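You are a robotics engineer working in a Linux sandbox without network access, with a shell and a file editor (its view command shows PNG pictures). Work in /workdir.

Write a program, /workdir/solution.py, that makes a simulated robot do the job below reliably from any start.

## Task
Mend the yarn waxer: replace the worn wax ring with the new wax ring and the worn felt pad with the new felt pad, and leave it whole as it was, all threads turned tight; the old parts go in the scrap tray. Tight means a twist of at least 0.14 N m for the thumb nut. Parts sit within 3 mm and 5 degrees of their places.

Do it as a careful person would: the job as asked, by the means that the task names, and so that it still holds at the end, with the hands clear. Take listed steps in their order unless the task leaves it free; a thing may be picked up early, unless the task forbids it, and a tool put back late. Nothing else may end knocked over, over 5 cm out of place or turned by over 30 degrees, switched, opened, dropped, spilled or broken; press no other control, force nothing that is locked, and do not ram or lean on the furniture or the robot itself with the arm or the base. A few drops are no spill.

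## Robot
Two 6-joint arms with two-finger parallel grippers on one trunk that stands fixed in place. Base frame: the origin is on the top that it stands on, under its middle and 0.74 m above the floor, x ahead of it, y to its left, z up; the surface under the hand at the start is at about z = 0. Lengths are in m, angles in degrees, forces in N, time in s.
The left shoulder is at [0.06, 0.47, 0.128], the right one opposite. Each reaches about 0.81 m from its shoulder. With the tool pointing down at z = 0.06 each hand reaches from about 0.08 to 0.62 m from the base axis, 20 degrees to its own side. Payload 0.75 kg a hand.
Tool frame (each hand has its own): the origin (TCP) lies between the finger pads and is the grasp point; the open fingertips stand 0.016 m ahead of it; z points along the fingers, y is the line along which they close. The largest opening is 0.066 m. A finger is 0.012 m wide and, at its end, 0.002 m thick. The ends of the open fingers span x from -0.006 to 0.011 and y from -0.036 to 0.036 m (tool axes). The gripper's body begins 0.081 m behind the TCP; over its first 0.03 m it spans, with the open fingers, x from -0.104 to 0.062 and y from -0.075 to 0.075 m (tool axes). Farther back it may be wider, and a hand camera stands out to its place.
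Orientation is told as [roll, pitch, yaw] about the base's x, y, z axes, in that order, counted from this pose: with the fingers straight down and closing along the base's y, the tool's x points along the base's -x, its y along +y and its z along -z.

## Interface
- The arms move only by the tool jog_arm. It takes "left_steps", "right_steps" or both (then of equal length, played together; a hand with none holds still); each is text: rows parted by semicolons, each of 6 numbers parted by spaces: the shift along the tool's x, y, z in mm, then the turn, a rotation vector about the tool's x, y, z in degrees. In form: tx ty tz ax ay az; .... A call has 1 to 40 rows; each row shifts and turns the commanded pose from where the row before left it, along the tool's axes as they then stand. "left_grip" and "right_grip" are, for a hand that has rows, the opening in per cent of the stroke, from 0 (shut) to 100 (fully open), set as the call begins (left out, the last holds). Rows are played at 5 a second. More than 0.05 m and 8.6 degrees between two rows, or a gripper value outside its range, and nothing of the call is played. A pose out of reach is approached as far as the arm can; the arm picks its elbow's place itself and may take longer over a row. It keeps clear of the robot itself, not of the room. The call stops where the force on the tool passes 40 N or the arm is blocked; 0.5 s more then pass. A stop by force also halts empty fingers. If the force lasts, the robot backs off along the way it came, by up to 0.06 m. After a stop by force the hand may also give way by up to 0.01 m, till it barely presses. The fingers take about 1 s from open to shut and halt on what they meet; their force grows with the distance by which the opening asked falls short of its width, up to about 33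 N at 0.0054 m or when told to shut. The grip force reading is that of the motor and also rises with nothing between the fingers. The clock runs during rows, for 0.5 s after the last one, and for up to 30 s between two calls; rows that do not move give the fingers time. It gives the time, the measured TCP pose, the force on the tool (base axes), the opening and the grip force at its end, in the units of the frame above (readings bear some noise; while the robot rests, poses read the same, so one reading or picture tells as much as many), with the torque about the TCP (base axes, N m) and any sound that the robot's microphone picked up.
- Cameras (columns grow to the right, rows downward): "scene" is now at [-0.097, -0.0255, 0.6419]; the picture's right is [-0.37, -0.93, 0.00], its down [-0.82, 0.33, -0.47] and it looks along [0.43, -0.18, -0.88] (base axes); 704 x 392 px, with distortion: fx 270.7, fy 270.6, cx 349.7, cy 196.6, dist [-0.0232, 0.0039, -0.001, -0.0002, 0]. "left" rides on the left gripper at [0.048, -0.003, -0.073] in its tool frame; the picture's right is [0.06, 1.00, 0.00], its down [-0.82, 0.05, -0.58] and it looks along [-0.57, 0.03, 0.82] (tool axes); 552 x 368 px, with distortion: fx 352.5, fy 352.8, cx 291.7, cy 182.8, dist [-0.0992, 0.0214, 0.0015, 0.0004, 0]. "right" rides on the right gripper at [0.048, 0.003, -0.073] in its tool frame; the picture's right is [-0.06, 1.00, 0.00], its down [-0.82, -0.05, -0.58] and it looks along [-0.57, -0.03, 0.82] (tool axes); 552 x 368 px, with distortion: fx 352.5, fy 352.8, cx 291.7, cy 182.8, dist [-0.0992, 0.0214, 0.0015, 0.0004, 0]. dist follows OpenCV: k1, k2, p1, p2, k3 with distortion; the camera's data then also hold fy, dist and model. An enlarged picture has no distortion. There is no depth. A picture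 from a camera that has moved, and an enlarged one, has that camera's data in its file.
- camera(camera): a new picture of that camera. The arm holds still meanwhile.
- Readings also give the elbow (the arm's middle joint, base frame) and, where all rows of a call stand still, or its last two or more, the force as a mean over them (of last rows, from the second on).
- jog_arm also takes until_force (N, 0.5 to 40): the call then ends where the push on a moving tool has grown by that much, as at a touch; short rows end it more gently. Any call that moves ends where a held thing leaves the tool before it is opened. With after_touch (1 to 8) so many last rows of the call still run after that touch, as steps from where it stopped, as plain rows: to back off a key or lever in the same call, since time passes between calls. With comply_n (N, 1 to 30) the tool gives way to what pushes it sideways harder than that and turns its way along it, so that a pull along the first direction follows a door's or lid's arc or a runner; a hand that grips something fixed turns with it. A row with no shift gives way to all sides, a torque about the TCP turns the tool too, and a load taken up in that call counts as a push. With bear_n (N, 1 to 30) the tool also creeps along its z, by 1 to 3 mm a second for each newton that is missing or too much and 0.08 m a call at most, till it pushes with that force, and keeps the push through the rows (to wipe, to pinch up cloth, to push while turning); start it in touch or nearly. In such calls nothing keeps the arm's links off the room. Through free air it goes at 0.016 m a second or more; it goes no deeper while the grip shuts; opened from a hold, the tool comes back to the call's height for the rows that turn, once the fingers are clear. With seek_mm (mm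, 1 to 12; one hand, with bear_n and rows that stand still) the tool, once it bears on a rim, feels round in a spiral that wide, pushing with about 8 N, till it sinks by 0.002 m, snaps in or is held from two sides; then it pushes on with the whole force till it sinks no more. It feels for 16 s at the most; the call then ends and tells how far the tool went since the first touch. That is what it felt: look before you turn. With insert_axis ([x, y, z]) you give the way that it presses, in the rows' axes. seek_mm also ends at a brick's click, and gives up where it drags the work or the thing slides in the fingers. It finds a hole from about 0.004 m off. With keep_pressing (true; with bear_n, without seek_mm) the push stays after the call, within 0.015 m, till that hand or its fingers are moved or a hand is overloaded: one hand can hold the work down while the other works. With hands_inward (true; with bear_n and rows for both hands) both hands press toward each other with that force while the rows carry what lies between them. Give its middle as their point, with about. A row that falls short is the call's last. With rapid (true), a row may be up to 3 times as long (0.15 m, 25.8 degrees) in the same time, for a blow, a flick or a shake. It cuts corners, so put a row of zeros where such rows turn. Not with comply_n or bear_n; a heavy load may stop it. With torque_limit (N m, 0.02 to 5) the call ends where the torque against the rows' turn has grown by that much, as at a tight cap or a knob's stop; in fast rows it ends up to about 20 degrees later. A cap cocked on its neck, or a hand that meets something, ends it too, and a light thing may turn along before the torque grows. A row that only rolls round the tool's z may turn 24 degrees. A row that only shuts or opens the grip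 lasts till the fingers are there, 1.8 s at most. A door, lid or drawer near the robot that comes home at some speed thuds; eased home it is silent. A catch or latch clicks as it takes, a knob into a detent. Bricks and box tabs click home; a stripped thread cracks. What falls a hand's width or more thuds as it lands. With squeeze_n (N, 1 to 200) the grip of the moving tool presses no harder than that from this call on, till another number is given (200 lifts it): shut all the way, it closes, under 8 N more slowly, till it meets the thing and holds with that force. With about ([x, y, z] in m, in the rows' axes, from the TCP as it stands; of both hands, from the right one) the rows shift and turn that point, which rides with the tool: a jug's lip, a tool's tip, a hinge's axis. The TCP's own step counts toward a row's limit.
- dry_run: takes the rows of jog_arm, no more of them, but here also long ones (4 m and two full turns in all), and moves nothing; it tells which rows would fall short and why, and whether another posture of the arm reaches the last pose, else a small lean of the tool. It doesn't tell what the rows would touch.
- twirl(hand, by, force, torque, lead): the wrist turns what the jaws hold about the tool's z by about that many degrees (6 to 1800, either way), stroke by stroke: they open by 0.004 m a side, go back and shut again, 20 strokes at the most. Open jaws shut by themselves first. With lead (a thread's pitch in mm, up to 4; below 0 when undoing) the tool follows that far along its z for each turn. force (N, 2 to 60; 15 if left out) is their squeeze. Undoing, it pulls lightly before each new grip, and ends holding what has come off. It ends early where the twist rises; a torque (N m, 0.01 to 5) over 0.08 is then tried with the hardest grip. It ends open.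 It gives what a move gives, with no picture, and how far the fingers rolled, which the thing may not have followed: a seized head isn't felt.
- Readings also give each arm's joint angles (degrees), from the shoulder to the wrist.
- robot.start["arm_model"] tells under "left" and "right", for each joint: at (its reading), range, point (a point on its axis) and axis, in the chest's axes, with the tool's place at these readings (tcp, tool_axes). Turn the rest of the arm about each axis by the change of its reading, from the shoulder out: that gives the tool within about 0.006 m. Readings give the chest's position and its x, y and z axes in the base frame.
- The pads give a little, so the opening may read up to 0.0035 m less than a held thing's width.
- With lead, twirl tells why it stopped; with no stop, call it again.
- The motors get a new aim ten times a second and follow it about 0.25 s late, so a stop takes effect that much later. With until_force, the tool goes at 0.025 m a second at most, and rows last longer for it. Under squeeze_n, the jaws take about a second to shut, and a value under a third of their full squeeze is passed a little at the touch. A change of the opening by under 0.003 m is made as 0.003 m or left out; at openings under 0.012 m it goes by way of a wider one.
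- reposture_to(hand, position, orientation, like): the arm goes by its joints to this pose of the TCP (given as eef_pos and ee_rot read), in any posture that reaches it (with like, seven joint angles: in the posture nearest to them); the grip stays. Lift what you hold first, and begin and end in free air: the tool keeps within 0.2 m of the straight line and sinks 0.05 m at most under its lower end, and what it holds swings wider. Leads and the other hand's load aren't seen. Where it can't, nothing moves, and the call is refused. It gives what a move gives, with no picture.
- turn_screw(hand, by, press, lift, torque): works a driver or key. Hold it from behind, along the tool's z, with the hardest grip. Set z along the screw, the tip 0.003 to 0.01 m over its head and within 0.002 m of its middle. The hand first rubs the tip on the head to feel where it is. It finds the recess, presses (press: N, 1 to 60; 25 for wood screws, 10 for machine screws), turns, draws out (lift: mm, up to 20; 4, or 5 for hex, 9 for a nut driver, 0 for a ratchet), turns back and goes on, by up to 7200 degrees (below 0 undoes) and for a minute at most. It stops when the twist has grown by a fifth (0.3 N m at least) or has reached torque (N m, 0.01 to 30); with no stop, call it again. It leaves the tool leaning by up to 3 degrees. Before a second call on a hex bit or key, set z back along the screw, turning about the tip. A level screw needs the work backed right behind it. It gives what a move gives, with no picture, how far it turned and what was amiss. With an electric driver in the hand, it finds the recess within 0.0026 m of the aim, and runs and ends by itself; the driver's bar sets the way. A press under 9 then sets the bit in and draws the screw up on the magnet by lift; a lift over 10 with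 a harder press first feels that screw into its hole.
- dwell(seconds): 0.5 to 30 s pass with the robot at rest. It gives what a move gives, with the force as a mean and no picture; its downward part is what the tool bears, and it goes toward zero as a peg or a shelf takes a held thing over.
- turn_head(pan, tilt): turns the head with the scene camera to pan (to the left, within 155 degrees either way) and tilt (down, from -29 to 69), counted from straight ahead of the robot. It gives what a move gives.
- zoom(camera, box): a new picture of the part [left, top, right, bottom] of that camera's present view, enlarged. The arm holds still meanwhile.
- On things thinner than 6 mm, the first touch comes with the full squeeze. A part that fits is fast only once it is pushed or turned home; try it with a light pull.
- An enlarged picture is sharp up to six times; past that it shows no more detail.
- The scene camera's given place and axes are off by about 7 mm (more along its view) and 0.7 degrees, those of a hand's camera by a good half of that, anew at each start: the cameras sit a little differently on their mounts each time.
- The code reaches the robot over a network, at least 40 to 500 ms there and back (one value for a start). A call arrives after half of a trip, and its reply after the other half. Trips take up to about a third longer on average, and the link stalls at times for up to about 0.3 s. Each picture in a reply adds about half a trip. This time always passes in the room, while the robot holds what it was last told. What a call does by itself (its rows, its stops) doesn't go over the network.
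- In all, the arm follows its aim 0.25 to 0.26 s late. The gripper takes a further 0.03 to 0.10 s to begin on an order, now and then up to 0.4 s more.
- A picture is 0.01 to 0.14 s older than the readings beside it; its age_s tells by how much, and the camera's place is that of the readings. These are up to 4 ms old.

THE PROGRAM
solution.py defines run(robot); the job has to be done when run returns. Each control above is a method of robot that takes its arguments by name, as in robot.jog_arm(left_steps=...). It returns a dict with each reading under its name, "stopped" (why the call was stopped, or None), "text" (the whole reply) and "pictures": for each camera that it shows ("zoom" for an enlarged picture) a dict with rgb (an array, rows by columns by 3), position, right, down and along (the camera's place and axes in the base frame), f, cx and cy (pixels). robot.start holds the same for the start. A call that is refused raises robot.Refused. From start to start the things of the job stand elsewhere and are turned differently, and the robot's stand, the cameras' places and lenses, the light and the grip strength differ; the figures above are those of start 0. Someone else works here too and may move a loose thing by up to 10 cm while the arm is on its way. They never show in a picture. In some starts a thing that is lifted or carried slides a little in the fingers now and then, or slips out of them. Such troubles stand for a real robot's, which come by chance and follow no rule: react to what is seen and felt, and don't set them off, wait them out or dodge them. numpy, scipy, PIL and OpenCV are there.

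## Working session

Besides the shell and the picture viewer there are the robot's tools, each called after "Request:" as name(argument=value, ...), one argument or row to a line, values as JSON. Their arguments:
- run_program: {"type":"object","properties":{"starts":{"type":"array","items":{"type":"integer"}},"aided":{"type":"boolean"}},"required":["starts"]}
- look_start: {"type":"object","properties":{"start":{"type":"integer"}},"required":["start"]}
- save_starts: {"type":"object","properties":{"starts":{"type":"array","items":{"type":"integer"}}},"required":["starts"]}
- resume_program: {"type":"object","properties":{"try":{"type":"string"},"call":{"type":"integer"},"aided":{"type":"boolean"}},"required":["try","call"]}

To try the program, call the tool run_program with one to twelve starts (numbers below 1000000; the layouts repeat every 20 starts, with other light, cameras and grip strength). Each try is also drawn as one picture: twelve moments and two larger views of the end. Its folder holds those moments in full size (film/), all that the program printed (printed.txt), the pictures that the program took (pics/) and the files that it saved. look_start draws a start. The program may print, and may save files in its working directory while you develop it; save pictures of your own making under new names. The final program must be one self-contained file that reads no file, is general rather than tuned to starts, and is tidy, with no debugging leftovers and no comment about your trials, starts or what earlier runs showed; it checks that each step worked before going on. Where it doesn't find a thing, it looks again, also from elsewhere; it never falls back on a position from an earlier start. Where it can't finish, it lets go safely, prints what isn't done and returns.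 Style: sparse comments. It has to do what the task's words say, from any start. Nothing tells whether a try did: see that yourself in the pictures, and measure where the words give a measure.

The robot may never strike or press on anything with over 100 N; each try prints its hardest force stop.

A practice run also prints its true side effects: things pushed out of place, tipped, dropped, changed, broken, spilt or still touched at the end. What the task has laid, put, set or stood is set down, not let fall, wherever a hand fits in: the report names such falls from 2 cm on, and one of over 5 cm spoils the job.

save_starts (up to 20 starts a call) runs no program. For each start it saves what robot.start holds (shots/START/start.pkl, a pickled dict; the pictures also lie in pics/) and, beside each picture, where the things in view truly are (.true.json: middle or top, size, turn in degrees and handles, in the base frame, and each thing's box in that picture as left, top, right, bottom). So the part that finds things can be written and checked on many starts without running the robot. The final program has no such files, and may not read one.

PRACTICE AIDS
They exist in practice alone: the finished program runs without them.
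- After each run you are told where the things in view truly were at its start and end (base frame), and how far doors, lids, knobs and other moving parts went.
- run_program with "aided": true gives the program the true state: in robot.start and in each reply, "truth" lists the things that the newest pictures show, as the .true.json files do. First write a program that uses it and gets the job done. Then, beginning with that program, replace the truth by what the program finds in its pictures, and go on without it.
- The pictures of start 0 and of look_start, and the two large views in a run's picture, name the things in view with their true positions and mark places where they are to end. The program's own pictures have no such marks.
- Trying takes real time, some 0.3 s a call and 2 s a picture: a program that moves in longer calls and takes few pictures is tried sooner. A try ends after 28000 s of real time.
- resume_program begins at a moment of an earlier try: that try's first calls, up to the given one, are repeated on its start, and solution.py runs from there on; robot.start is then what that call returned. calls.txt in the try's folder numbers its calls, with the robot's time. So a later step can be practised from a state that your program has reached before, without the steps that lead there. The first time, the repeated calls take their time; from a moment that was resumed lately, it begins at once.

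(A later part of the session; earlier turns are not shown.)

```bash
cd /workdir && cat src/j_handling.py
```

```text
HEAD_POSES = [(-5, 62), (-25, 58), (15, 58), (-5, 48)]
TRAY_SPOTS = np.array(list(product([-25, 25, -40, 40], [0, -15, 15], [TRAY_FLOOR / MM]))) * MM


class Handling:
    """Finding, taking and setting down parts."""

    def __init__(self, robot):
        self.bench = Bench(robot)
        self.right, self.left = self.hands = self.bench.hands
        self.misses = []

    def holder(self, part):
        return next((hand for hand in self.hands if hand.part is part), None)

    def make_way_for(self, hand):
        (self.left if hand is self.right else self.right).withdraw()

    def survey(self):
        for hand in self.hands:
            hand.withdraw()
        if self.bench.head and self.bench.survey():
            return
        for pan, tilt in HEAD_POSES:
            self.bench.aim_head(pan, tilt)
            if self.bench.survey():
                return
        raise Trouble("the waxer and the tray can't be seen")

    def look_at_waxer(self, hand, back=0.07):
        self.make_way_for(hand)
        for attempt, side in enumerate(np.radians([0, 0, 40])):
            if attempt == 1:
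                self.survey()
            view = hand.visit(self.bench.waxer[:3, 3], 0.18 if hand.part else back, side)
            if self.bench.sight_waxer(hand, view):
                return view
        raise Trouble("the waxer can't be made out from near")

    def look_for(self, part, last_seen=None):
        """Finds a part anew: from the head, then with the hands' cameras as long as there is doubt."""
        bench = self.bench
        bench.forget(part)
        if bench.find_on_spindle(bench.close_up, part):
            return
        score, T = self.spot(part, bench.overview)
        targets = [T[:3, 3]] * int(score > SEEN) + [last_seen] + [U[:3, 3] for U in (bench.waxer, bench.board, bench.tray)]
        for side, target in product(np.radians([0, 60]), [target for target in targets if target is not None]):
            if score > SURE:
                break
            hand = self.left if target[1] > 0.04 else self.right
            self.make_way_for(hand)
            view = hand.visit(target, 0.1, side)
            if bench.sight_waxer(hand, view) and bench.find_on_spindle(view, part):
                return
            score, T = max((score, T), self.spot(part, view), key=first)
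        if score < SEEN:
            raise Trouble("the %s can't be found" % part.name)
        point = part.middle(T)
        bench.loose[part] = part.resting(point * [1, 1, 0] + bench.floor(part)[cell_of(point)] * UP, rotvec(T[:3, :3]))

    def spot(self, part, view):
        """The score and pose of what is most like the part in a view.

        Places where a hand has missed it count for less, and so does a shape seen edge on, which any rim can mimic.
        """
        bench, found = self.bench, [(0.0, np.eye(4))]
        for point in bench.likely_places(view, part):
            near = bench.zoom(point + slab(0.05, 0.05, -0.01, 0.02, 0.005)) if view is bench.overview else view
            score, T = bench.identify(near, part, point, 0.015)
            score -= 0.15 * sum(p is part and norm(q - point) < 0.025 for p, q in self.misses)
            score -= max(0, 0.25 - abs(T[:3, 2] @ unit(part.middle(T) - near.pose[:3, 3])))
            found.append((score * bench.vacant(part, part.middle(T)), T))
            if found[-1][0] > 2 * SEEN:
                break
        return max(found, key=first)

    @staticmethod
    def grasp(part, T, yaw=0.0, pitch=0.0):
        """The hand's pose that has the part at T across a diameter, with the fingertips just clear of its underside."""
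        depth = part.height / 2 - part.gap + 3 * MM * abs(np.sin(pitch))
        R = T[:3, :3] @ turn(yaw * UP) @ FINGERS_DOWN @ turn([0, pitch, 0])
        return pose(R, part.middle(T) - R @ [TIP_MIDDLE, 0, TIPS - depth])

    @staticmethod
    def best_pose(hand, room, choices, opening):
        """Of these (cost, pose) the merit and the pose of the one within reach that has most room for its cost."""
        points, found = hand_underside(opening), [(-np.inf, None)]
        for cost, T in choices:
            if tilt_of(T, -UP) < 46 * DEG and hand.reaches(T) and hand.reaches(at_height(T, SAFE_HEIGHT)):
                found.append(((room.around(apply(T, points)) or -5) - 0.6 * abs(hand.roll_at(T)) - cost, T))
        return max(found, key=first)

    def plan_grasp(self, hand, part):
        """The merit and the pose of the best grasp: square to the part where there is room, else leaning."""
        T, choices = self.bench.loose[part], []
        floor = apply(T, part.solid)[:, 2].min()
        pitches = [0, -30, 30, -42, 42] + [-55, 55, -90, 90, -140, 140] * (tilt_of(T) > 7 * DEG)
        for yaw, pitch in product(YAWS, np.radians(pitches)):
            grasp = lifted_clear(self.grasp(part, T, yaw, pitch), 2 * part.radius, floor + 1.5 * MM)
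            cost = 2 * bool(pitch) + 3 * abs(pitch) + 12 * abs(grasp[2, 1]) + tilt_of(grasp, -UP)
            choices.append((cost, grasp))
        return self.best_pose(hand, self.bench.room(but=part), choices, 2 * part.radius + 0.016)

    def close_on(self, hand, part, T, grasp, measure):
        """Takes hold of the part at T. measure(view) gives its pose once more, from just above it."""
        hold = inv(grasp) @ T
        clear = TIPS - apply(hold, part.solid)[:, 2].min() + 4 * MM
        hand.go(backed(grasp, clear + 8 * MM), opening=2 * part.radius + 0.016)
        T = measure(hand.look())
        grasp = T @ inv(hold)
        if hand.glide(grasp, -grasp[:3, 2], (clear, 5 * MM, 0)) and norm(twist_to(hand.pose, grasp)[:3]) > 2.5 * MM:
            raise Trouble("the fingers met something beside the %s" % part.name)
        hand.settle(grasp, 1.6 * MM)
        hand.grip(part)
        hold = inv(hand.pose) @ T
        hand.part, hand.hold = part, shifted(hold, [0, -part.middle(hold)[1], 0])

    def pick(self, hand, part, grasp):
        bench = self.bench
        self.make_way_for(hand)
        hand.travel(backed(grasp, 0.055, 0.02), opening=hand.STROKE)
        point = part.middle(bench.loose[part])
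        score, T = bench.identify(hand.look(), part, point, 0.025)
        if score < SEEN:
            self.misses.append((part, point))
            raise Trouble("the %s isn't where it was" % part.name)
        bench.loose[part] = T
        _, grasp = self.plan_grasp(hand, part)
        if grasp is None:
            return
        if norm(twist_to(hand.pose, grasp)[3:]) > 20 * DEG:
            hand.travel(backed(grasp, 0.055))

        def measure(view):
            score, near = part.find(view, [T], 8 * MM, 4 * MM, 3 * MM, (1 if tilt_of(T) < 7 * DEG else 4) * DEG)
            if score < SEEN:
                raise Trouble("the %s isn't where it was" % part.name)
            return near
        self.close_on(hand, part, T, grasp, measure)
        del bench.loose[part]
        hand.go(shifted(hand.pose, 0.02 * UP), step=0.01)
        hand.look()

    def free_spots(self, part, hands):
        """Places on bare wood or on the board where these hands can set the part down and take it up."""
        bench = self.bench
        heights, points = bench.heights(but=part), hand_underside(2 * part.radius + 0.016)
        room, margin = Room(heights), part.radius + 0.012
        board = cells_in(bench.board, BOARD_HALF - margin) & (grown(heights > BOARD_TOP + MM, margin) == 0)
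        usable = (board | (grown(~bench.wood | (heights > 0), margin) == 0)) & (CELLS[..., 0] > 0.05)
        for hand in hands:
            usable &= cells_near(hand.chain.shoulder, 0.535) & ~cells_near(hand.chain.shoulder, 0.25)
        spots = np.dstack([CELLS, heights])[::4, ::4][usable[::4, ::4]]
        merit = -8 * np.linalg.norm(spots - bench.waxer[:3, 3], axis=1) - 1.0 * (spots[:, 2] > 0)
        open_air = cv2.distanceTransform(np.uint8(bench.heights(spindle=False) < 0.1), cv2.DIST_L2, 3) * CELL
        merit += 12 * np.minimum(open_air[cell_of(spots)], 0.16)
        if len(hands) == 1:
            merit -= 3 * (np.linalg.norm(spots - self.left.chain.shoulder, axis=1) < 0.6)
        for hand in hands:
            bearing = np.arctan2(*(spots - hand.chain.shoulder).T[1::-1])
            merit += np.max([room.around(apply(self.grasp(part, np.eye(4), yaw), points) + spots[:, None])
                             - 0.6 * abs(wrap(yaw - bearing)) for yaw in YAWS[::2]], axis=0)
        return spots[np.argsort(-merit)[:3]]

    def set_down(self, hand, spots):
        """Sets the held part down on the best of these spots, as flat as a lean of the hand can make it."""
        bench, part = self.bench, hand.part

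        def over(spot, yaw):
            lean = swing(hand.hold[:3, 2], -UP)
            T = pose(turn(yaw * UP) @ FINGERS_DOWN @ turn(unit(lean) * min(norm(lean), 39 * DEG)), np.zeros(3))
            held = T @ hand.hold
            T = shifted(T, part.middle(part.resting(spot, rotvec(held[:3, :3]))) - part.middle(held))
            return lifted_clear(T, hand.width, spot[2])

        choices = [(0.02 * i, over(spot, yaw)) for i, spot in enumerate(spots) for yaw in YAWS]
        _, goal = self.best_pose(hand, bench.room(but=part), choices, 2 * part.radius + 0.012)
        if goal is None:
            raise Trouble("there is no place for the %s" % part.name)
        spot = min(spots, key=lambda spot: norm(spot - part.middle(goal @ hand.hold)))
        hand.travel(shifted(goal, 0.035 * UP))
        hand.look()
        goal = over(spot, yaw_of(goal))
        touched = hand.glide(goal, UP, np.array([14, 4, -8, -18]) * MM, force=10)
        if not touched or hand.pose[2, 3] > goal[2, 3] + 8 * MM:
            raise Trouble("the place for the %s isn't clear" % part.name)
        bench.loose[part] = upright(part.middle(hand.pose @ hand.hold) * [1, 1, 0] + spot[2] * UP)
        hand.let_go()
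```

```bash
cd /workdir && cat src/k_job.py
```

```text
PITCH = 1 * MM
STROKE_TURN = 168 * DEG
STROKE_RISE = PITCH * STROKE_TURN / (2 * np.pi)
THREAD = 6.5 * MM
SHOULDER = 96 * MM
TIGHT = 0.23


class Job(Handling):
    """The work on the waxer. Each step tells whether it is seen to be done, and else works toward that."""

    def __init__(self, robot):
        super().__init__(robot)
        self.tight, bench = False, self.bench
        park, scrap = (self.park, "take off the %s"), (self.scrap, "put the %s in the scrap tray")
        install, fasten = (self.install, "put on the %s"), (self.fasten, "turn the %s tight")
        check = (self.scrap, "see that the %s is still in the scrap tray")
        order = [(park, bench.nut), (park, bench.weight), (park, bench.disc), (scrap, bench.old_pad),
                 (scrap, bench.old_ring), (install, bench.ring), (install, bench.disc), (install, bench.pad),
                 (install, bench.weight), (fasten, bench.nut), (check, bench.old_pad), (check, bench.old_ring)]
        self.steps = [(step, part, task) for (step, task), part in order]

    def get_bearings(self):
        for hand in self.hands:
            hand.withdraw()
            for yaw in np.radians([-20, 20, 0]):
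                if hand.calibrate():
                    break
                hand.go(hand_pose(hand.pose[:3, 3], yaw))
        self.survey()
        for hand in (self.left, self.right):
            self.look_at_waxer(hand, back=0.11)
        self.survey()
        for part in (self.bench.ring, self.bench.pad):
            self.look_for(part)

    def over_spindle(self, hand, height):
        """The hand's pose that has the held part upright on the spindle's line, at this height."""
        now = hand.pose @ hand.hold
        return pose(turn(swing(now[:3, 2], UP)) @ now[:3, :3], apply(self.bench.waxer, height * UP)) @ inv(hand.hold)

    def held_height(self, hand):
        return (inv(self.bench.waxer) @ hand.pose @ hand.hold)[2, 3]

    def slide(self, hand, end, force=12):
        """Takes the held part along the spindle in short steps. Tells whether it met something."""
        start = self.held_height(hand)
        heights = np.linspace(start, end, int(abs(end - start) / 0.012) + 2)[1:]
        return hand.glide(self.over_spindle(hand, 0), self.bench.waxer[:3, 2], heights, force)

    def take_hold(self, hand, part):
        """Grips the topmost part on the spindle."""
        bench = self.bench
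        self.look_at_waxer(hand)
        yaw = hand.bearing(bench.waxer[:3, 3])
        T = bench.on_spindle(bench.stack[part], yaw)
        hand.go(at_height(self.grasp(part, T), STUD_TOP + TIPS + 0.02))

        def measure(view):
            if not bench.sight_waxer(hand, view):
                raise Trouble("the waxer isn't where it was")
            return bench.on_spindle(bench.stack[part], yaw)
        self.close_on(hand, part, T, self.grasp(part, T), measure)

    def draw_off(self, hand):
        part = hand.part
        if self.slide(hand, STUD_TOP + 0.01, force=15) and self.slide(hand, STUD_TOP + 0.01, force=10):
            self.lower(hand)
            raise Trouble("the %s doesn't come off the spindle" % part.name)
        del self.bench.stack[part]
        hand.look()

    def lower(self, hand):
        """Slides the held part down the spindle till it bears, and lets go there."""
        part = hand.part
        for force in (10, 14, 18):
            self.slide(hand, part.seat - 16 * MM, force)
            if self.held_height(hand) < part.seat + 3 * MM:
                break
        self.bench.stack[part] = max(part.seat, self.held_height(hand))
        hand.let_go()

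    def fetch(self, part, hands, squarely=False):
        """Gets the part into one of these hands, by way of the table where need be."""
        bench = self.bench
        for _ in range(8):
            hand = self.holder(part)
            if hand in hands and (hand.holds_squarely() or not squarely):
                return hand
            if hand:
                self.set_down(hand, self.free_spots(part, {hand, self.right}))
            elif part is bench.nut and part in bench.stack:
                self.unscrew()
            elif part in bench.stack:
                self.take_hold(self.right, part)
                self.draw_off(self.right)
            else:
                plans = [(*self.plan_grasp(hand, part), hand) for hand in self.hands]
                _, grasp, hand = max(plans, key=lambda p: p[0] + 2 * (p[2] is self.right) + 1.5 * (p[2] in hands))
                if grasp is None:
                    raise Trouble("the %s is out of reach" % part.name)
                self.pick(hand, part, grasp)
        raise Trouble("the %s can't be held squarely" % part.name)

    def bring_over_stud(self, hand):
        bench = self.bench
        for again in (False, True):
            if again:
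                self.look_at_waxer(hand)
            level = hand_pose(bench.waxer[:3, 3] + SAFE_HEIGHT * UP, hand.bearing(bench.waxer[:3, 3]))
            hand.travel(shifted(level, -level[:3, :3] @ hand.hold[:3, 3] * [1, 1, 0]))
            hand.go(self.over_spindle(hand, STUD_TOP + 0.018))
            view = hand.look()
            if not hand.holds_squarely():
                raise Trouble("the %s has shifted in the fingers" % hand.part.name)
            if bench.sight_waxer(hand, view):
                hand.glide(self.over_spindle(hand, 0), UP, STUD_TOP + np.array([0.012, 0.007, 0.003]))
                return
        raise Trouble("the waxer isn't where it was")

    def seek(self, hand):
        hand.command(hand.aim, rest=2, bear_n=5, seek_mm=3)
        hand.check_hold()

    def put_on(self, hand):
        part = hand.part
        self.bring_over_stud(hand)
        stuck = self.slide(hand, SHOULDER + MM if part.soft else SHOULDER - 7 * MM)
        if part.soft:
            expected = self.held_height(hand)
            hand.look()
            stuck = stuck or self.held_height(hand) > expected + 4 * MM
        elif stuck:
            self.seek(hand)
            stuck = self.slide(hand, SHOULDER - 7 * MM)
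        if stuck and self.held_height(hand) > SHOULDER - 2 * MM:
            raise Trouble("the %s doesn't go on the spindle" % part.name)
        self.lower(hand)

    def stroke_middle(self):
        """The yaw about which the right hand has most room to turn the nut."""
        hand, room = self.right, self.bench.room(spindle=False)
        centre, points = apply(self.bench.waxer, 0.108 * UP), hand_underside(0.045)
        bearing = hand.bearing(centre)
        sweep = np.linspace(-0.5, 0.5, 13) * STROKE_TURN

        def merit(middle):
            rooms = [room.around(apply(hand_pose(centre, middle + yaw), points)) for yaw in sweep]
            return min(rooms) - abs(middle - bearing + 25 * DEG)
        return max(bearing + np.arange(-60, 61, 10) * DEG, key=merit)

    def grip_nut(self, yaw):
        """Takes the nut on the stud with the last joint's axis on the spindle's."""
        hand, nut = self.right, self.bench.nut
        T = self.bench.on_spindle(self.bench.stack[nut], yaw)
        grasp = T @ pose(FINGERS_DOWN, (TIPS + nut.gap) * UP)
        if hand.pose[2, 3] > grasp[2, 3] + 0.01:
            hand.travel(backed(grasp, 0.032), opening=0.046)
            hand.glide(grasp, UP, (0.021, 0.006, 0))
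        else:
            hand.open(0.042)
            hand.roll(hand.roll_at(hand.pose) - hand.roll_at(grasp), spin=22 * DEG)
        hand.settle(grasp, 1.4 * MM)
        hand.grip(nut)
        hold = inv(hand.pose) @ T
        hand.part, hand.hold = nut, shifted(hold, [0, -hold[1, 3], 0])

    def nut_lifts(self):
        """Tries the held nut with a light pull."""
        hand, start = self.right, self.right.pose
        hand.step(shifted(start, 5 * MM * UP), step=0.003, until_force=20)
        if hand.pose[2, 3] - start[2, 3] > 2.5 * MM:
            return True
        hand.step(start, step=0.003, until_force=30)
        return False

    def unscrew(self):
        hand, stack, nut = self.right, self.bench.stack, self.bench.nut
        self.look_at_waxer(hand)
        middle = self.stroke_middle()
        for stroke in range(24):
            self.grip_nut(middle - STROKE_TURN / 2)
            hand.roll(-STROKE_TURN, -STROKE_RISE, spin=(8 if stroke == 0 else 21) * DEG)
            stack[nut] = min(stack[nut] + STROKE_RISE, nut.seat + THREAD)
            if stack[nut] > nut.seat + THREAD - 0.6 * MM and self.nut_lifts():
                if not self.slide(hand, STUD_TOP + 0.01):
                    del stack[nut]
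                    hand.look()
                    return
                self.slide(hand, stack[nut])
        raise Trouble("the thumb nut doesn't come off")

    def start_nut(self):
        hand, nut = self.fetch(self.bench.nut, [self.right], squarely=True), self.bench.nut
        self.bring_over_stud(hand)
        if self.slide(hand, nut.seat - 8 * MM, force=10) and self.held_height(hand) > STUD_TOP - 2 * MM:
            self.seek(hand)
        hand.look()
        if abs(self.held_height(hand) - nut.seat - THREAD) > 3 * MM or tilt_of(hand.pose @ hand.hold) > 8 * DEG:
            raise Trouble("the thumb nut doesn't go on the stud")
        self.bench.stack[nut] = nut.seat + THREAD

    def screw_down(self):
        hand, stack, nut = self.right, self.bench.stack, self.bench.nut
        middle, idle = self.stroke_middle(), []
        for _ in range(24):
            self.grip_nut(middle + STROKE_TURN / 2)
            start = hand.roll_at(hand.pose)
            hand.step(shifted(hand.pose, -1 * MM * UP), until_force=8)
            stopped = hand.roll(STROKE_TURN - 30 * DEG, STROKE_RISE, torque_limit=0.12,
                                spin=(21 if stack[nut] > nut.seat + 2 * MM else 8) * DEG)
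            stack[nut] = max(stack[nut] - PITCH * (start - hand.roll_at(hand.pose)) / (2 * np.pi), nut.seat)
            if not stopped and hand.twist > -0.16:
                idle.append(-hand.twist)
            elif self.tighten(friction=np.clip(np.median(idle or [0.04]), 0.02, 0.07)):
                self.tight = True
                hand.let_go()
                return
        raise Trouble("the thumb nut doesn't come tight")

    def tighten(self, friction):
        """Turns the nut on in small steps. Tells whether the twist rose to TIGHT, or nearly so before the grip gave."""
        twists = [0.0]
        while len(twists) < 19:
            self.right.roll(2.5 * DEG, rest=1)
            twists.append(-self.right.twist - friction)
            if np.mean(twists[-2:]) > TIGHT or twists[-1] > TIGHT + 0.07:
                return True
        return np.convolve(twists, [0.5, 0.5]).max() > TIGHT - 0.04

    def park(self, part):
        """Sets a part aside. The worn felt would clamp the spindle in a grip, so it rides off on the disc."""
        bench = self.bench
        if part not in bench.loose:
            self.set_down(self.fetch(part, [self.right]), self.free_spots(part, [self.right]))
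        if part is bench.disc:
            bench.forget(bench.old_pad)
            bench.loose[bench.old_pad] = shifted(bench.loose[part], part.height * UP)
        return True

    def look_into_tray(self):
        hand, bench = self.right, self.bench
        self.make_way_for(hand)
        view = hand.visit(bench.tray[:3, 3], 0.1)
        if not bench.sight_tray(view):
            self.survey()
        return view

    def scrap(self, part):
        bench = self.bench
        if bench.in_tray(part):
            score, T = bench.identify(self.look_into_tray(), part, part.middle(bench.loose[part]), 0.02)
            if score < SEEN:
                raise Trouble("the %s can't be seen in the tray" % part.name)
            bench.loose[part] = T
            return bench.in_tray(part)
        hand = self.fetch(part, [self.right])
        self.look_into_tray()
        self.set_down(hand, apply(bench.tray, TRAY_SPOTS))

    def height_seen(self, part):
        """How far above its seat the part is seen on the spindle."""
        if not self.bench.find_on_spindle(self.look_at_waxer(self.right), part):
            raise Trouble("the %s can't be seen on the spindle" % part.name)
        return self.bench.stack[part] - part.seat

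    def install(self, part):
        bench = self.bench
        if part not in bench.stack:
            above = bench.waxer[:3, 3] + (SAFE_HEIGHT + 0.04) * UP
            hands = self.hands if self.left.reaches(hand_pose(above, self.left.bearing(above))) else [self.right]
            self.put_on(self.fetch(part, hands, squarely=True))
        elif self.height_seen(part) > 2.5 * MM:
            self.take_hold(self.right, part)
            self.lower(self.right)
        else:
            bench.stack[part] = part.seat
            return True

    def fasten(self, nut):
        if nut not in self.bench.stack:
            self.start_nut()
        elif self.height_seen(nut) < 2.5 * MM and self.tight:
            return True
        elif self.tight:
            self.tight = False
            self.unscrew()
            return False
        self.screw_down()

    def recover(self, part):
        """Gets the hands clear and looks at everything anew."""
        bench = self.bench
        hand = min(self.hands, key=lambda hand: norm(hand.pose[:2, 3] - bench.waxer[:2, 3]))
        last_seen = bench.loose[part][:3, 3] if part in bench.loose else hand.pose[:3, 3] * [1, 1, 0]
        if hand.part and part in bench.stack:
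            hand.let_go()
        for hand in self.hands:
            if not hand.part and hand.width < 2 * part.radius + 0.01:
                hand.open(2 * part.radius + 0.012)
        bench.forget(part)
        self.survey()
        if not self.holder(part):
            self.look_for(part, last_seen)

    def manage(self, step, part):
        """Repeats a step till it is done, with a fresh look at everything after each trouble."""
        troubles, muddled = [], False
        for _ in range(24):
            try:
                if muddled:
                    self.recover(part)
                muddled = False
                if step(part):
                    return
            except (Trouble, self.bench.robot.Refused) as trouble:
                print("Trouble:", trouble)
                troubles.append(str(trouble))
                muddled = True
                if troubles.count(troubles[-1]) > 5:
                    break
        raise Trouble("the %s can't be brought to its place" % part.name)

    def mend(self):
        for tries_left in (2, 1, 0):
            try:
                self.get_bearings()
                break
            except Trouble:
                if not tries_left:
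                    raise
        while self.steps:
            self.manage(*self.steps[0][:2])
            self.steps.pop(0)

    def finish(self):
        """Sets down whatever is still held, and takes the hands clear."""
        for hand in sorted(self.hands, key=lambda hand: hand.pose[2, 3]):
            for _ in range(3):
                try:
                    if hand.part in self.bench.stack:
                        hand.let_go()
                    elif hand.part:
                        self.make_way_for(hand)
                        self.set_down(hand, self.free_spots(hand.part, [hand]))
                    hand.withdraw()
                    break
                except (Trouble, self.bench.robot.Refused) as trouble:
                    print("Trouble:", trouble)


def run(robot):
    job = Job(robot)
    try:
        job.mend()
    except (Trouble, robot.Refused) as trouble:
        print("Giving up:", trouble)
    finally:
        job.finish()
        for _, part, task in job.steps:
            print("Not done:", task % part.name)
```

```bash
cd /workdir && cat src/c_shapes.py src/d_vision.py src/e_calib.py
```

```text
def circle(radius, z, count=60):
    angle = np.arange(count) * 2 * np.pi / count
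    return np.c_[radius * np.cos(angle), radius * np.sin(angle), np.full(count, z)]


def puck(radius, bottom, top, bevel):
    rings = [(radius - bevel, bottom), (radius, bottom + bevel), (radius, top - bevel), (radius - bevel, top)]
    return np.vstack([circle(r, z) for r, z in rings])


def slab(half_length, half_width, bottom, top, rounding):
    arc = np.radians([0, 30, 60, 90])
    a, e = (grid.ravel() for grid in np.meshgrid(arc, arc))
    corner = rounding * np.c_[np.cos(e) * np.cos(a), np.cos(e) * np.sin(a), np.sin(e)]
    corner += np.array([half_length, half_width, (top - bottom) / 2]) - rounding
    return np.vstack([corner * signs for signs in product((1, -1), repeat=3)]) + (top + bottom) / 2 * UP


def grid(half_length, half_width, z, step=0.01):
    axes = [np.linspace(-half, half, int(2 * half / step) + 2) for half in (half_length, half_width)]
    x, y = np.meshgrid(*axes)
    return np.c_[x.ravel(), y.ravel(), np.full(x.size, z)]


TIPS = 16.1 * MM
TIP_MIDDLE = 3.4 * MM
FINGER = np.array([[13.5, 12.7, -8.9], [8.5, 1.9, 16.1], [8.5, -0.1, 16.1], [-1.3, -0.1, 16.1], [-15.7, 3.9, -23.9],
                   [18.5, 23.5, -33.9], [-22.9, 5.9, -43.9], [20, 70, -40], [-20, 70, -40]]) * MM


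def fingers(opening):
    return [(FINGER + [0, opening / 2, 0]) * [1, side, 1] for side in (1, -1)]


PLATE_HALF = np.array([0.11, 0.05])
PLATE_TOP = 17.3 * MM
PLATE = slab(*PLATE_HALF, 5.2 * MM, PLATE_TOP, 4 * MM)
STUD_TOP = 108 * MM
SPINDLE = puck(4.5 * MM, PLATE_TOP, STUD_TOP, 0)
TRAY_HALF, TRAY_FLOOR, TRAY_RIM = np.array([0.075, 0.06]), 4 * MM, 22 * MM
BOARD_HALF, BOARD_TOP = np.array([0.1, 0.11]), 12 * MM
WOOD = np.float32([0.3, 0.47, 4.8])

# Mixes of red, green and blue in which edges are sought. A single mix has to fall outward across the edge.
ANY_COLOUR = np.float32([[1, 0, 0.2], [-1, 1, 0.2], [0, -1, 0.2]]) / 12
GREEN = np.float32([[-1], [1], [0]]) / 12
WHITE = np.float32([[0], [0], [1]]) / 20
BLACK = np.float32([[-1], [-1], [-1]]) / 45


class View:
    """A picture with its lens, the camera's pose and the outlines of what is known to stand in front."""

    def __init__(self, picture):
        self.rgb = cv2.GaussianBlur(picture["rgb"].astype(np.float32), (0, 0), 0.7) + 5
        self.size = np.array(self.rgb.shape[1::-1])
        self.focal = np.array([picture["f"], picture.get("fy", picture["f"])])
        self.centre = np.array([picture["cx"], picture["cy"]])
        self.lens = np.array(picture.get("dist", np.zeros(5)), float)
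        axes = Rotation.from_matrix(np.transpose([picture["right"], picture["down"], picture["along"]]))
        self.pose = pose(axes.as_matrix(), picture["position"])
        self.screens = []

    @cached_property
    def tint(self):
        """Log red/green, log green/blue and log green, each counted from the table's wood."""
        tint = np.log(self.rgb) @ np.float32([[1, 0, 0], [-1, 1, 1], [0, -1, 0]])
        wood = tint[(abs(tint - WOOD) < [0.16, 0.2, 0.8]).all(-1)]
        return tint - (np.median(wood, 0) if len(wood) > 3000 else WOOD)

    @cached_property
    def clear(self):
        """Which pixels no screen hides."""
        mask = np.ones(self.rgb.shape[:2], np.float32)
        for corners in self.screens:
            cv2.fillConvexPoly(mask, np.int32(corners * self.focal + self.centre), 0)
        return cv2.erode(mask, np.ones((7, 7)), borderValue=0)

    @cached_property
    def edges(self):
        """The colour gradient's structure tensor, scaled so that any clear edge counts as one."""
        smooth = cv2.GaussianBlur(self.rgb @ ANY_COLOUR, (0, 0), 1.2)
        dx, dy = (cv2.Sobel(smooth, -1, *order) / 8 for order in ((1, 0), (0, 1)))
        tensor = np.dstack([(dx * dx).sum(2), (dx * dy).sum(2), (dy * dy).sum(2)])
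        faint = 0.25 * dimming(cv2.GaussianBlur(self.rgb.mean(2), (0, 0), 2))
        return tensor * (self.clear / (tensor[..., 0] + tensor[..., 2] + faint ** 2))[..., None]

    def depth(self, point):
        return max(0.03, (point - self.pose[:3, 3]) @ self.pose[:3, 2])

    def flat(self, points):
        local = (points - self.pose[:3, 3]) @ self.pose[:3, :3]
        return np.clip(local[..., :2] / np.maximum(local[..., 2:], 0.005), -50, 50)

    def pixels(self, points):
        x, y = np.moveaxis(np.clip(self.flat(points), -1.6, 1.6), -1, 0)
        k1, k2, p1, p2, k3 = self.lens
        r = x * x + y * y
        bent = [x * k + 2 * p1 * x * y + p2 * (r + 2 * x * x), y * k + p1 * (r + 2 * y * y) + 2 * p2 * x * y]
        return np.stack(bent, -1) * self.focal + self.centre

    def outline(self, solid):
        """The corners of a convex solid's silhouette, in order."""
        return solid[cv2.convexHull(np.float32(1000 * self.flat(solid)), returnPoints=False).ravel()]

    def screen(self, solid):
        self.screens.append(self.flat(self.outline(solid)))

    def covered(self, points, corners, margin):
        sides = np.roll(corners, -1, 0) - corners
        inward = sides[:, ::-1] * [-1, 1] / (np.linalg.norm(sides, axis=1, keepdims=True) + 1e-12)
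        return (self.flat(points) @ inward.T - (corners * inward).sum(1) > -margin / self.focal[0]).all(-1)

    def shows(self, points, margin=3):
        uv = self.pixels(points)
        shown = ((uv > margin) & (uv < self.size - 1 - margin)).all(-1)
        for screen in self.screens:
            shown &= ~self.covered(points, screen, margin)
        return shown

    def along(self, outline, count):
        """Points spread evenly over an outline as it is seen, and its direction at them."""
        sides = np.roll(outline, -1, 0) - outline
        lengths = np.linalg.norm(self.flat(outline + sides) - self.flat(outline), axis=1)
        ends = np.cumsum(lengths)
        way = (np.arange(count) + 0.5) / count * ends[-1]
        i = np.searchsorted(ends, way)
        return outline[i] + sides[i] * (1 - (ends[i] - way) / lengths[i])[:, None], sides[i]

    def within(self, outline, count, other):
        """The same for what lies well within another outline."""
        points, directions = self.along(outline, count)
        inside = self.covered(points, self.flat(other), -np.ptp(self.pixels(other), axis=0).max() / 25)
        return points[inside], directions[inside]

    def without(self, outline, count, other):
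        points, directions = self.along(outline, count)
        outside = ~self.covered(points, self.flat(other), 0)
        return points[outside], directions[outside]

    def across(self, points, directions):
        """The pixels of points on an outline, and the outward normals there."""
        uv = self.pixels(points)
        step = self.pixels(points + 1e-5 * directions / np.linalg.norm(directions, axis=-1, keepdims=True)) - uv
        return uv, step[..., ::-1] * [1, -1] / (np.linalg.norm(step, axis=-1, keepdims=True) + 1e-12)


def dimming(level):
    """How much weaker than usual the edges are at this grey level."""
    return np.clip(level / 120, 0.35, 1)


def sample(image, uv):
    uv = np.float32(uv)
    return cv2.remap(image, uv[..., 0], uv[..., 1], cv2.INTER_LINEAR, borderMode=cv2.BORDER_REPLICATE)


def find_edges(rgb, mix, uv, normals, reach):
    """Where, along each normal, the mix changes most steeply. The last pixels are settled in linear light."""
    way = np.arange(-reach - 1.5, reach + 1.51, 0.5)
    profile = sample(rgb, uv[:, None] + way[:, None] * normals[:, None])
    level = profile.mean((1, 2), keepdims=True)
    if reach <= 3:
        profile = level * (profile / level) ** 2.2 / 2.2
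    slope, way = (profile[:, :-4] - profile[:, 4:]) @ mix, way[2:-2]
    slope = np.linalg.norm(slope, axis=2) if mix is ANY_COLOUR else np.maximum(slope[..., 0], 0)
    peaks = slope[:, 1:-1] * (slope[:, 1:-1] >= np.maximum(slope[:, :-2], slope[:, 2:]))
    rows, best = np.arange(len(uv)), np.argmax(peaks * np.exp(-0.5 * (way[1:-1] / reach) ** 2), 1)
    a, b, c = (slope[rows, best + k] for k in range(3))
    offset = way[best + 1] + 0.25 * np.clip((a - c) / np.minimum(a - 2 * b + c, -1e-6), -1, 1)
    return uv + offset[:, None] * normals, peaks[rows, best] / dimming(level.ravel())


class Fit:
    """Moves a thing from pose T, within the covariance spread, till its contours lie on the picture's edges.

    contours(T, reach) lists (mix, points, directions) for the stretches that should show. Of each stretch,
    shown counts the points in view and matches those that lie on an edge.
    """
    CONTRAST = 0.5

    def __init__(self, view, T, spread, contours, reaches, twist=np.zeros(6)):
        self.twist, self.spread, self.pose = twist.copy(), spread, T
        self.share, self.shown, self.matches = 0.0, np.zeros(1), np.zeros(1)
        prior = np.linalg.inv(spread)
        for reach in reaches:
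            now = nudged(T, self.twist)
            stretch, local, normals, edges, strength = self.measure(view, now, contours(now, reach), reach)
            if len(local) < 8:
                return
            scale, usable = max(0.5, reach / 4), strength > self.CONTRAST
            for _ in range(3):
                points = apply(nudged(T, self.twist), local)
                misses = ((view.pixels(points) - edges) * normals).sum(1)
                slopes = np.transpose([((view.pixels(points + 1e-6 * axis) - edges) * normals).sum(1) - misses
                                       for axis in np.eye(3)]) / 1e-6
                J = np.c_[slopes, np.cross(points - T[:3, 3] - self.twist[:3], slopes)]
                weights = usable / (scale ** 2 + misses ** 2) / 4
                information = J.T * weights @ J + prior
                self.twist -= np.linalg.solve(information, J.T @ (weights * misses) + prior @ self.twist)
        self.pose, self.spread = nudged(T, self.twist), np.linalg.inv(information)
        self.shown, self.matches = np.bincount(stretch), np.bincount(stretch, usable & (abs(misses) < 2.4 * scale))
        self.share = self.matches.sum() / len(misses)

    @staticmethod
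    def measure(view, T, contours, reach):
        found = [(np.zeros(0, int), np.zeros((0, 3)), np.zeros((0, 2)), np.zeros((0, 2)), np.zeros(0))]
        for i, (mix, points, directions) in enumerate(contours):
            shown = view.shows(points, min(reach, 4) + 2)
            if shown.any():
                uv, normals = view.across(points[shown], directions[shown])
                edges, strength = find_edges(view.rgb, mix, uv, normals, reach)
                found.append((np.full(len(uv), i), apply(inv(T), points[shown]), normals, edges, strength))
        return [np.concatenate(column) for column in zip(*found)]


def variances(*deviations):
    return np.diag(np.hstack(deviations) ** 2)


def find_mount(view, hand, opening):
    """The camera's true pose in the tool frame, from where the fingers show in its picture."""
    lines = []
    for side, finger in zip((1, -1), fingers(opening)):
        for a, b, count, inset in ((0, 1, 14, 0.08), (2, 3, 8, 0.2), (3, 4, 14, 0.08)):
            share = np.linspace(inset, 1 - inset, count)[:, None]
            points = apply(inv(view.pose) @ hand, finger[a] + share * (finger[b] - finger[a]))
            lines.append((points, side * np.gradient(points, axis=0)))

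    def contours(T, reach):
        return [(BLACK, apply(T, points), -directions @ T[:3, :3].T) for points, directions in lines]

    spread = variances([3 * MM] * 3, [0.3 * DEG] * 3)
    spread[:3, :3] += np.outer(view.pose[:3, 2], view.pose[:3, 2]) * (7 * MM) ** 2
    fit = Fit(view, view.pose, spread, contours, (30, 25, 15, 8, 5, 3, 2))
    return inv(hand) @ view.pose @ inv(fit.pose) @ view.pose, fit.share
class Calibration:
    """A Kalman filter over the errors of both arms and of the head camera, with the waxer as its landmark."""
    ARM = np.r_[np.array([0.6, 0.8, 0.5, 2.5, 1.5, 1.7]) * DEG, [0.4 * MM] * 3, [0.3 * DEG] * 3]
    DOUBT = variances(0.25 * ARM, 0.25 * ARM, np.zeros(6), 15 * MM, 15 * MM, 5 * DEG)
    SLACK = variances([0.4 * MM] * 3, [0.1 * DEG] * 3)

    def __init__(self):
        self.state = np.zeros(33)
        self.errors = {"right": self.state[:12], "left": self.state[12:24], "scene": self.state[24:30]}
        self.spread = variances(self.ARM, self.ARM, [8 * MM] * 3, [0.7 * DEG] * 3, np.zeros(3))

    @property
    def waxer(self):
        return upright([*self.state[30:32], 0], self.state[32])

    def place_waxer(self, T):
        self.state[30:] = *T[:2, 3], np.arctan2(T[1, 0], T[0, 0])
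        self.spread[30:], self.spread[:, 30:] = 0, 0
        self.loosen_waxer(20 * MM, 4 * DEG)

    def loosen_waxer(self, shift, angle):
        self.spread[30:, 30:] += variances(shift, shift, angle)

    def expect(self, view, camera):
        """How the waxer's seen pose goes with the state, and the covariance with which it is expected."""
        view.pose, T, H = camera(), self.waxer, np.zeros((6, 33))
        for i in range(33):
            self.state[i] += 1e-5
            H[:, i] = twist_to(T, view.pose @ inv(camera()) @ self.waxer) / 1e-5
            self.state[i] -= 1e-5
        return H, H @ self.spread @ H.T + self.SLACK

    def sight(self, view, camera, stack):
        """Learns from a view of the waxer and gives its pose there. camera() is the pose under the present errors."""
        contours, kept = waxer_contours(view, stack), self.spread
        for doubt, enough in ((0, 0.87), (1, 0.72)):
            self.spread = kept + doubt * self.DOUBT
            H, expected = self.expect(view, camera)
            fit = Fit(view, self.waxer, expected, contours, (8, 6, 4, 3, 2))
            if fit.share < 0.93:
                rough = rough_twist(view, self.waxer, expected, stack)
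                other = Fit(view, self.waxer, expected, contours, (6, 6, 4, 3, 2), rough)
                fit = max(fit, other, key=lambda fit: fit.share)
            if fit.share > enough and fit.matches.sum() > 24 and fit.matches[1:].sum() >= fit.shown[1:].sum() / 2:
                break
        else:
            self.spread = kept
            return None
        for again in (False, True):
            if again:
                H, expected = self.expect(view, camera)
                fit = Fit(view, self.waxer, expected, contours, (3, 2), twist_to(self.waxer, seen))
            gain = self.spread @ H.T @ np.linalg.inv(expected)
            self.state += gain @ fit.twist
            seen = camera() @ inv(view.pose) @ fit.pose
        self.spread = self.spread - gain @ (expected - fit.spread) @ gain.T
        view.pose = camera()
        return seen
```

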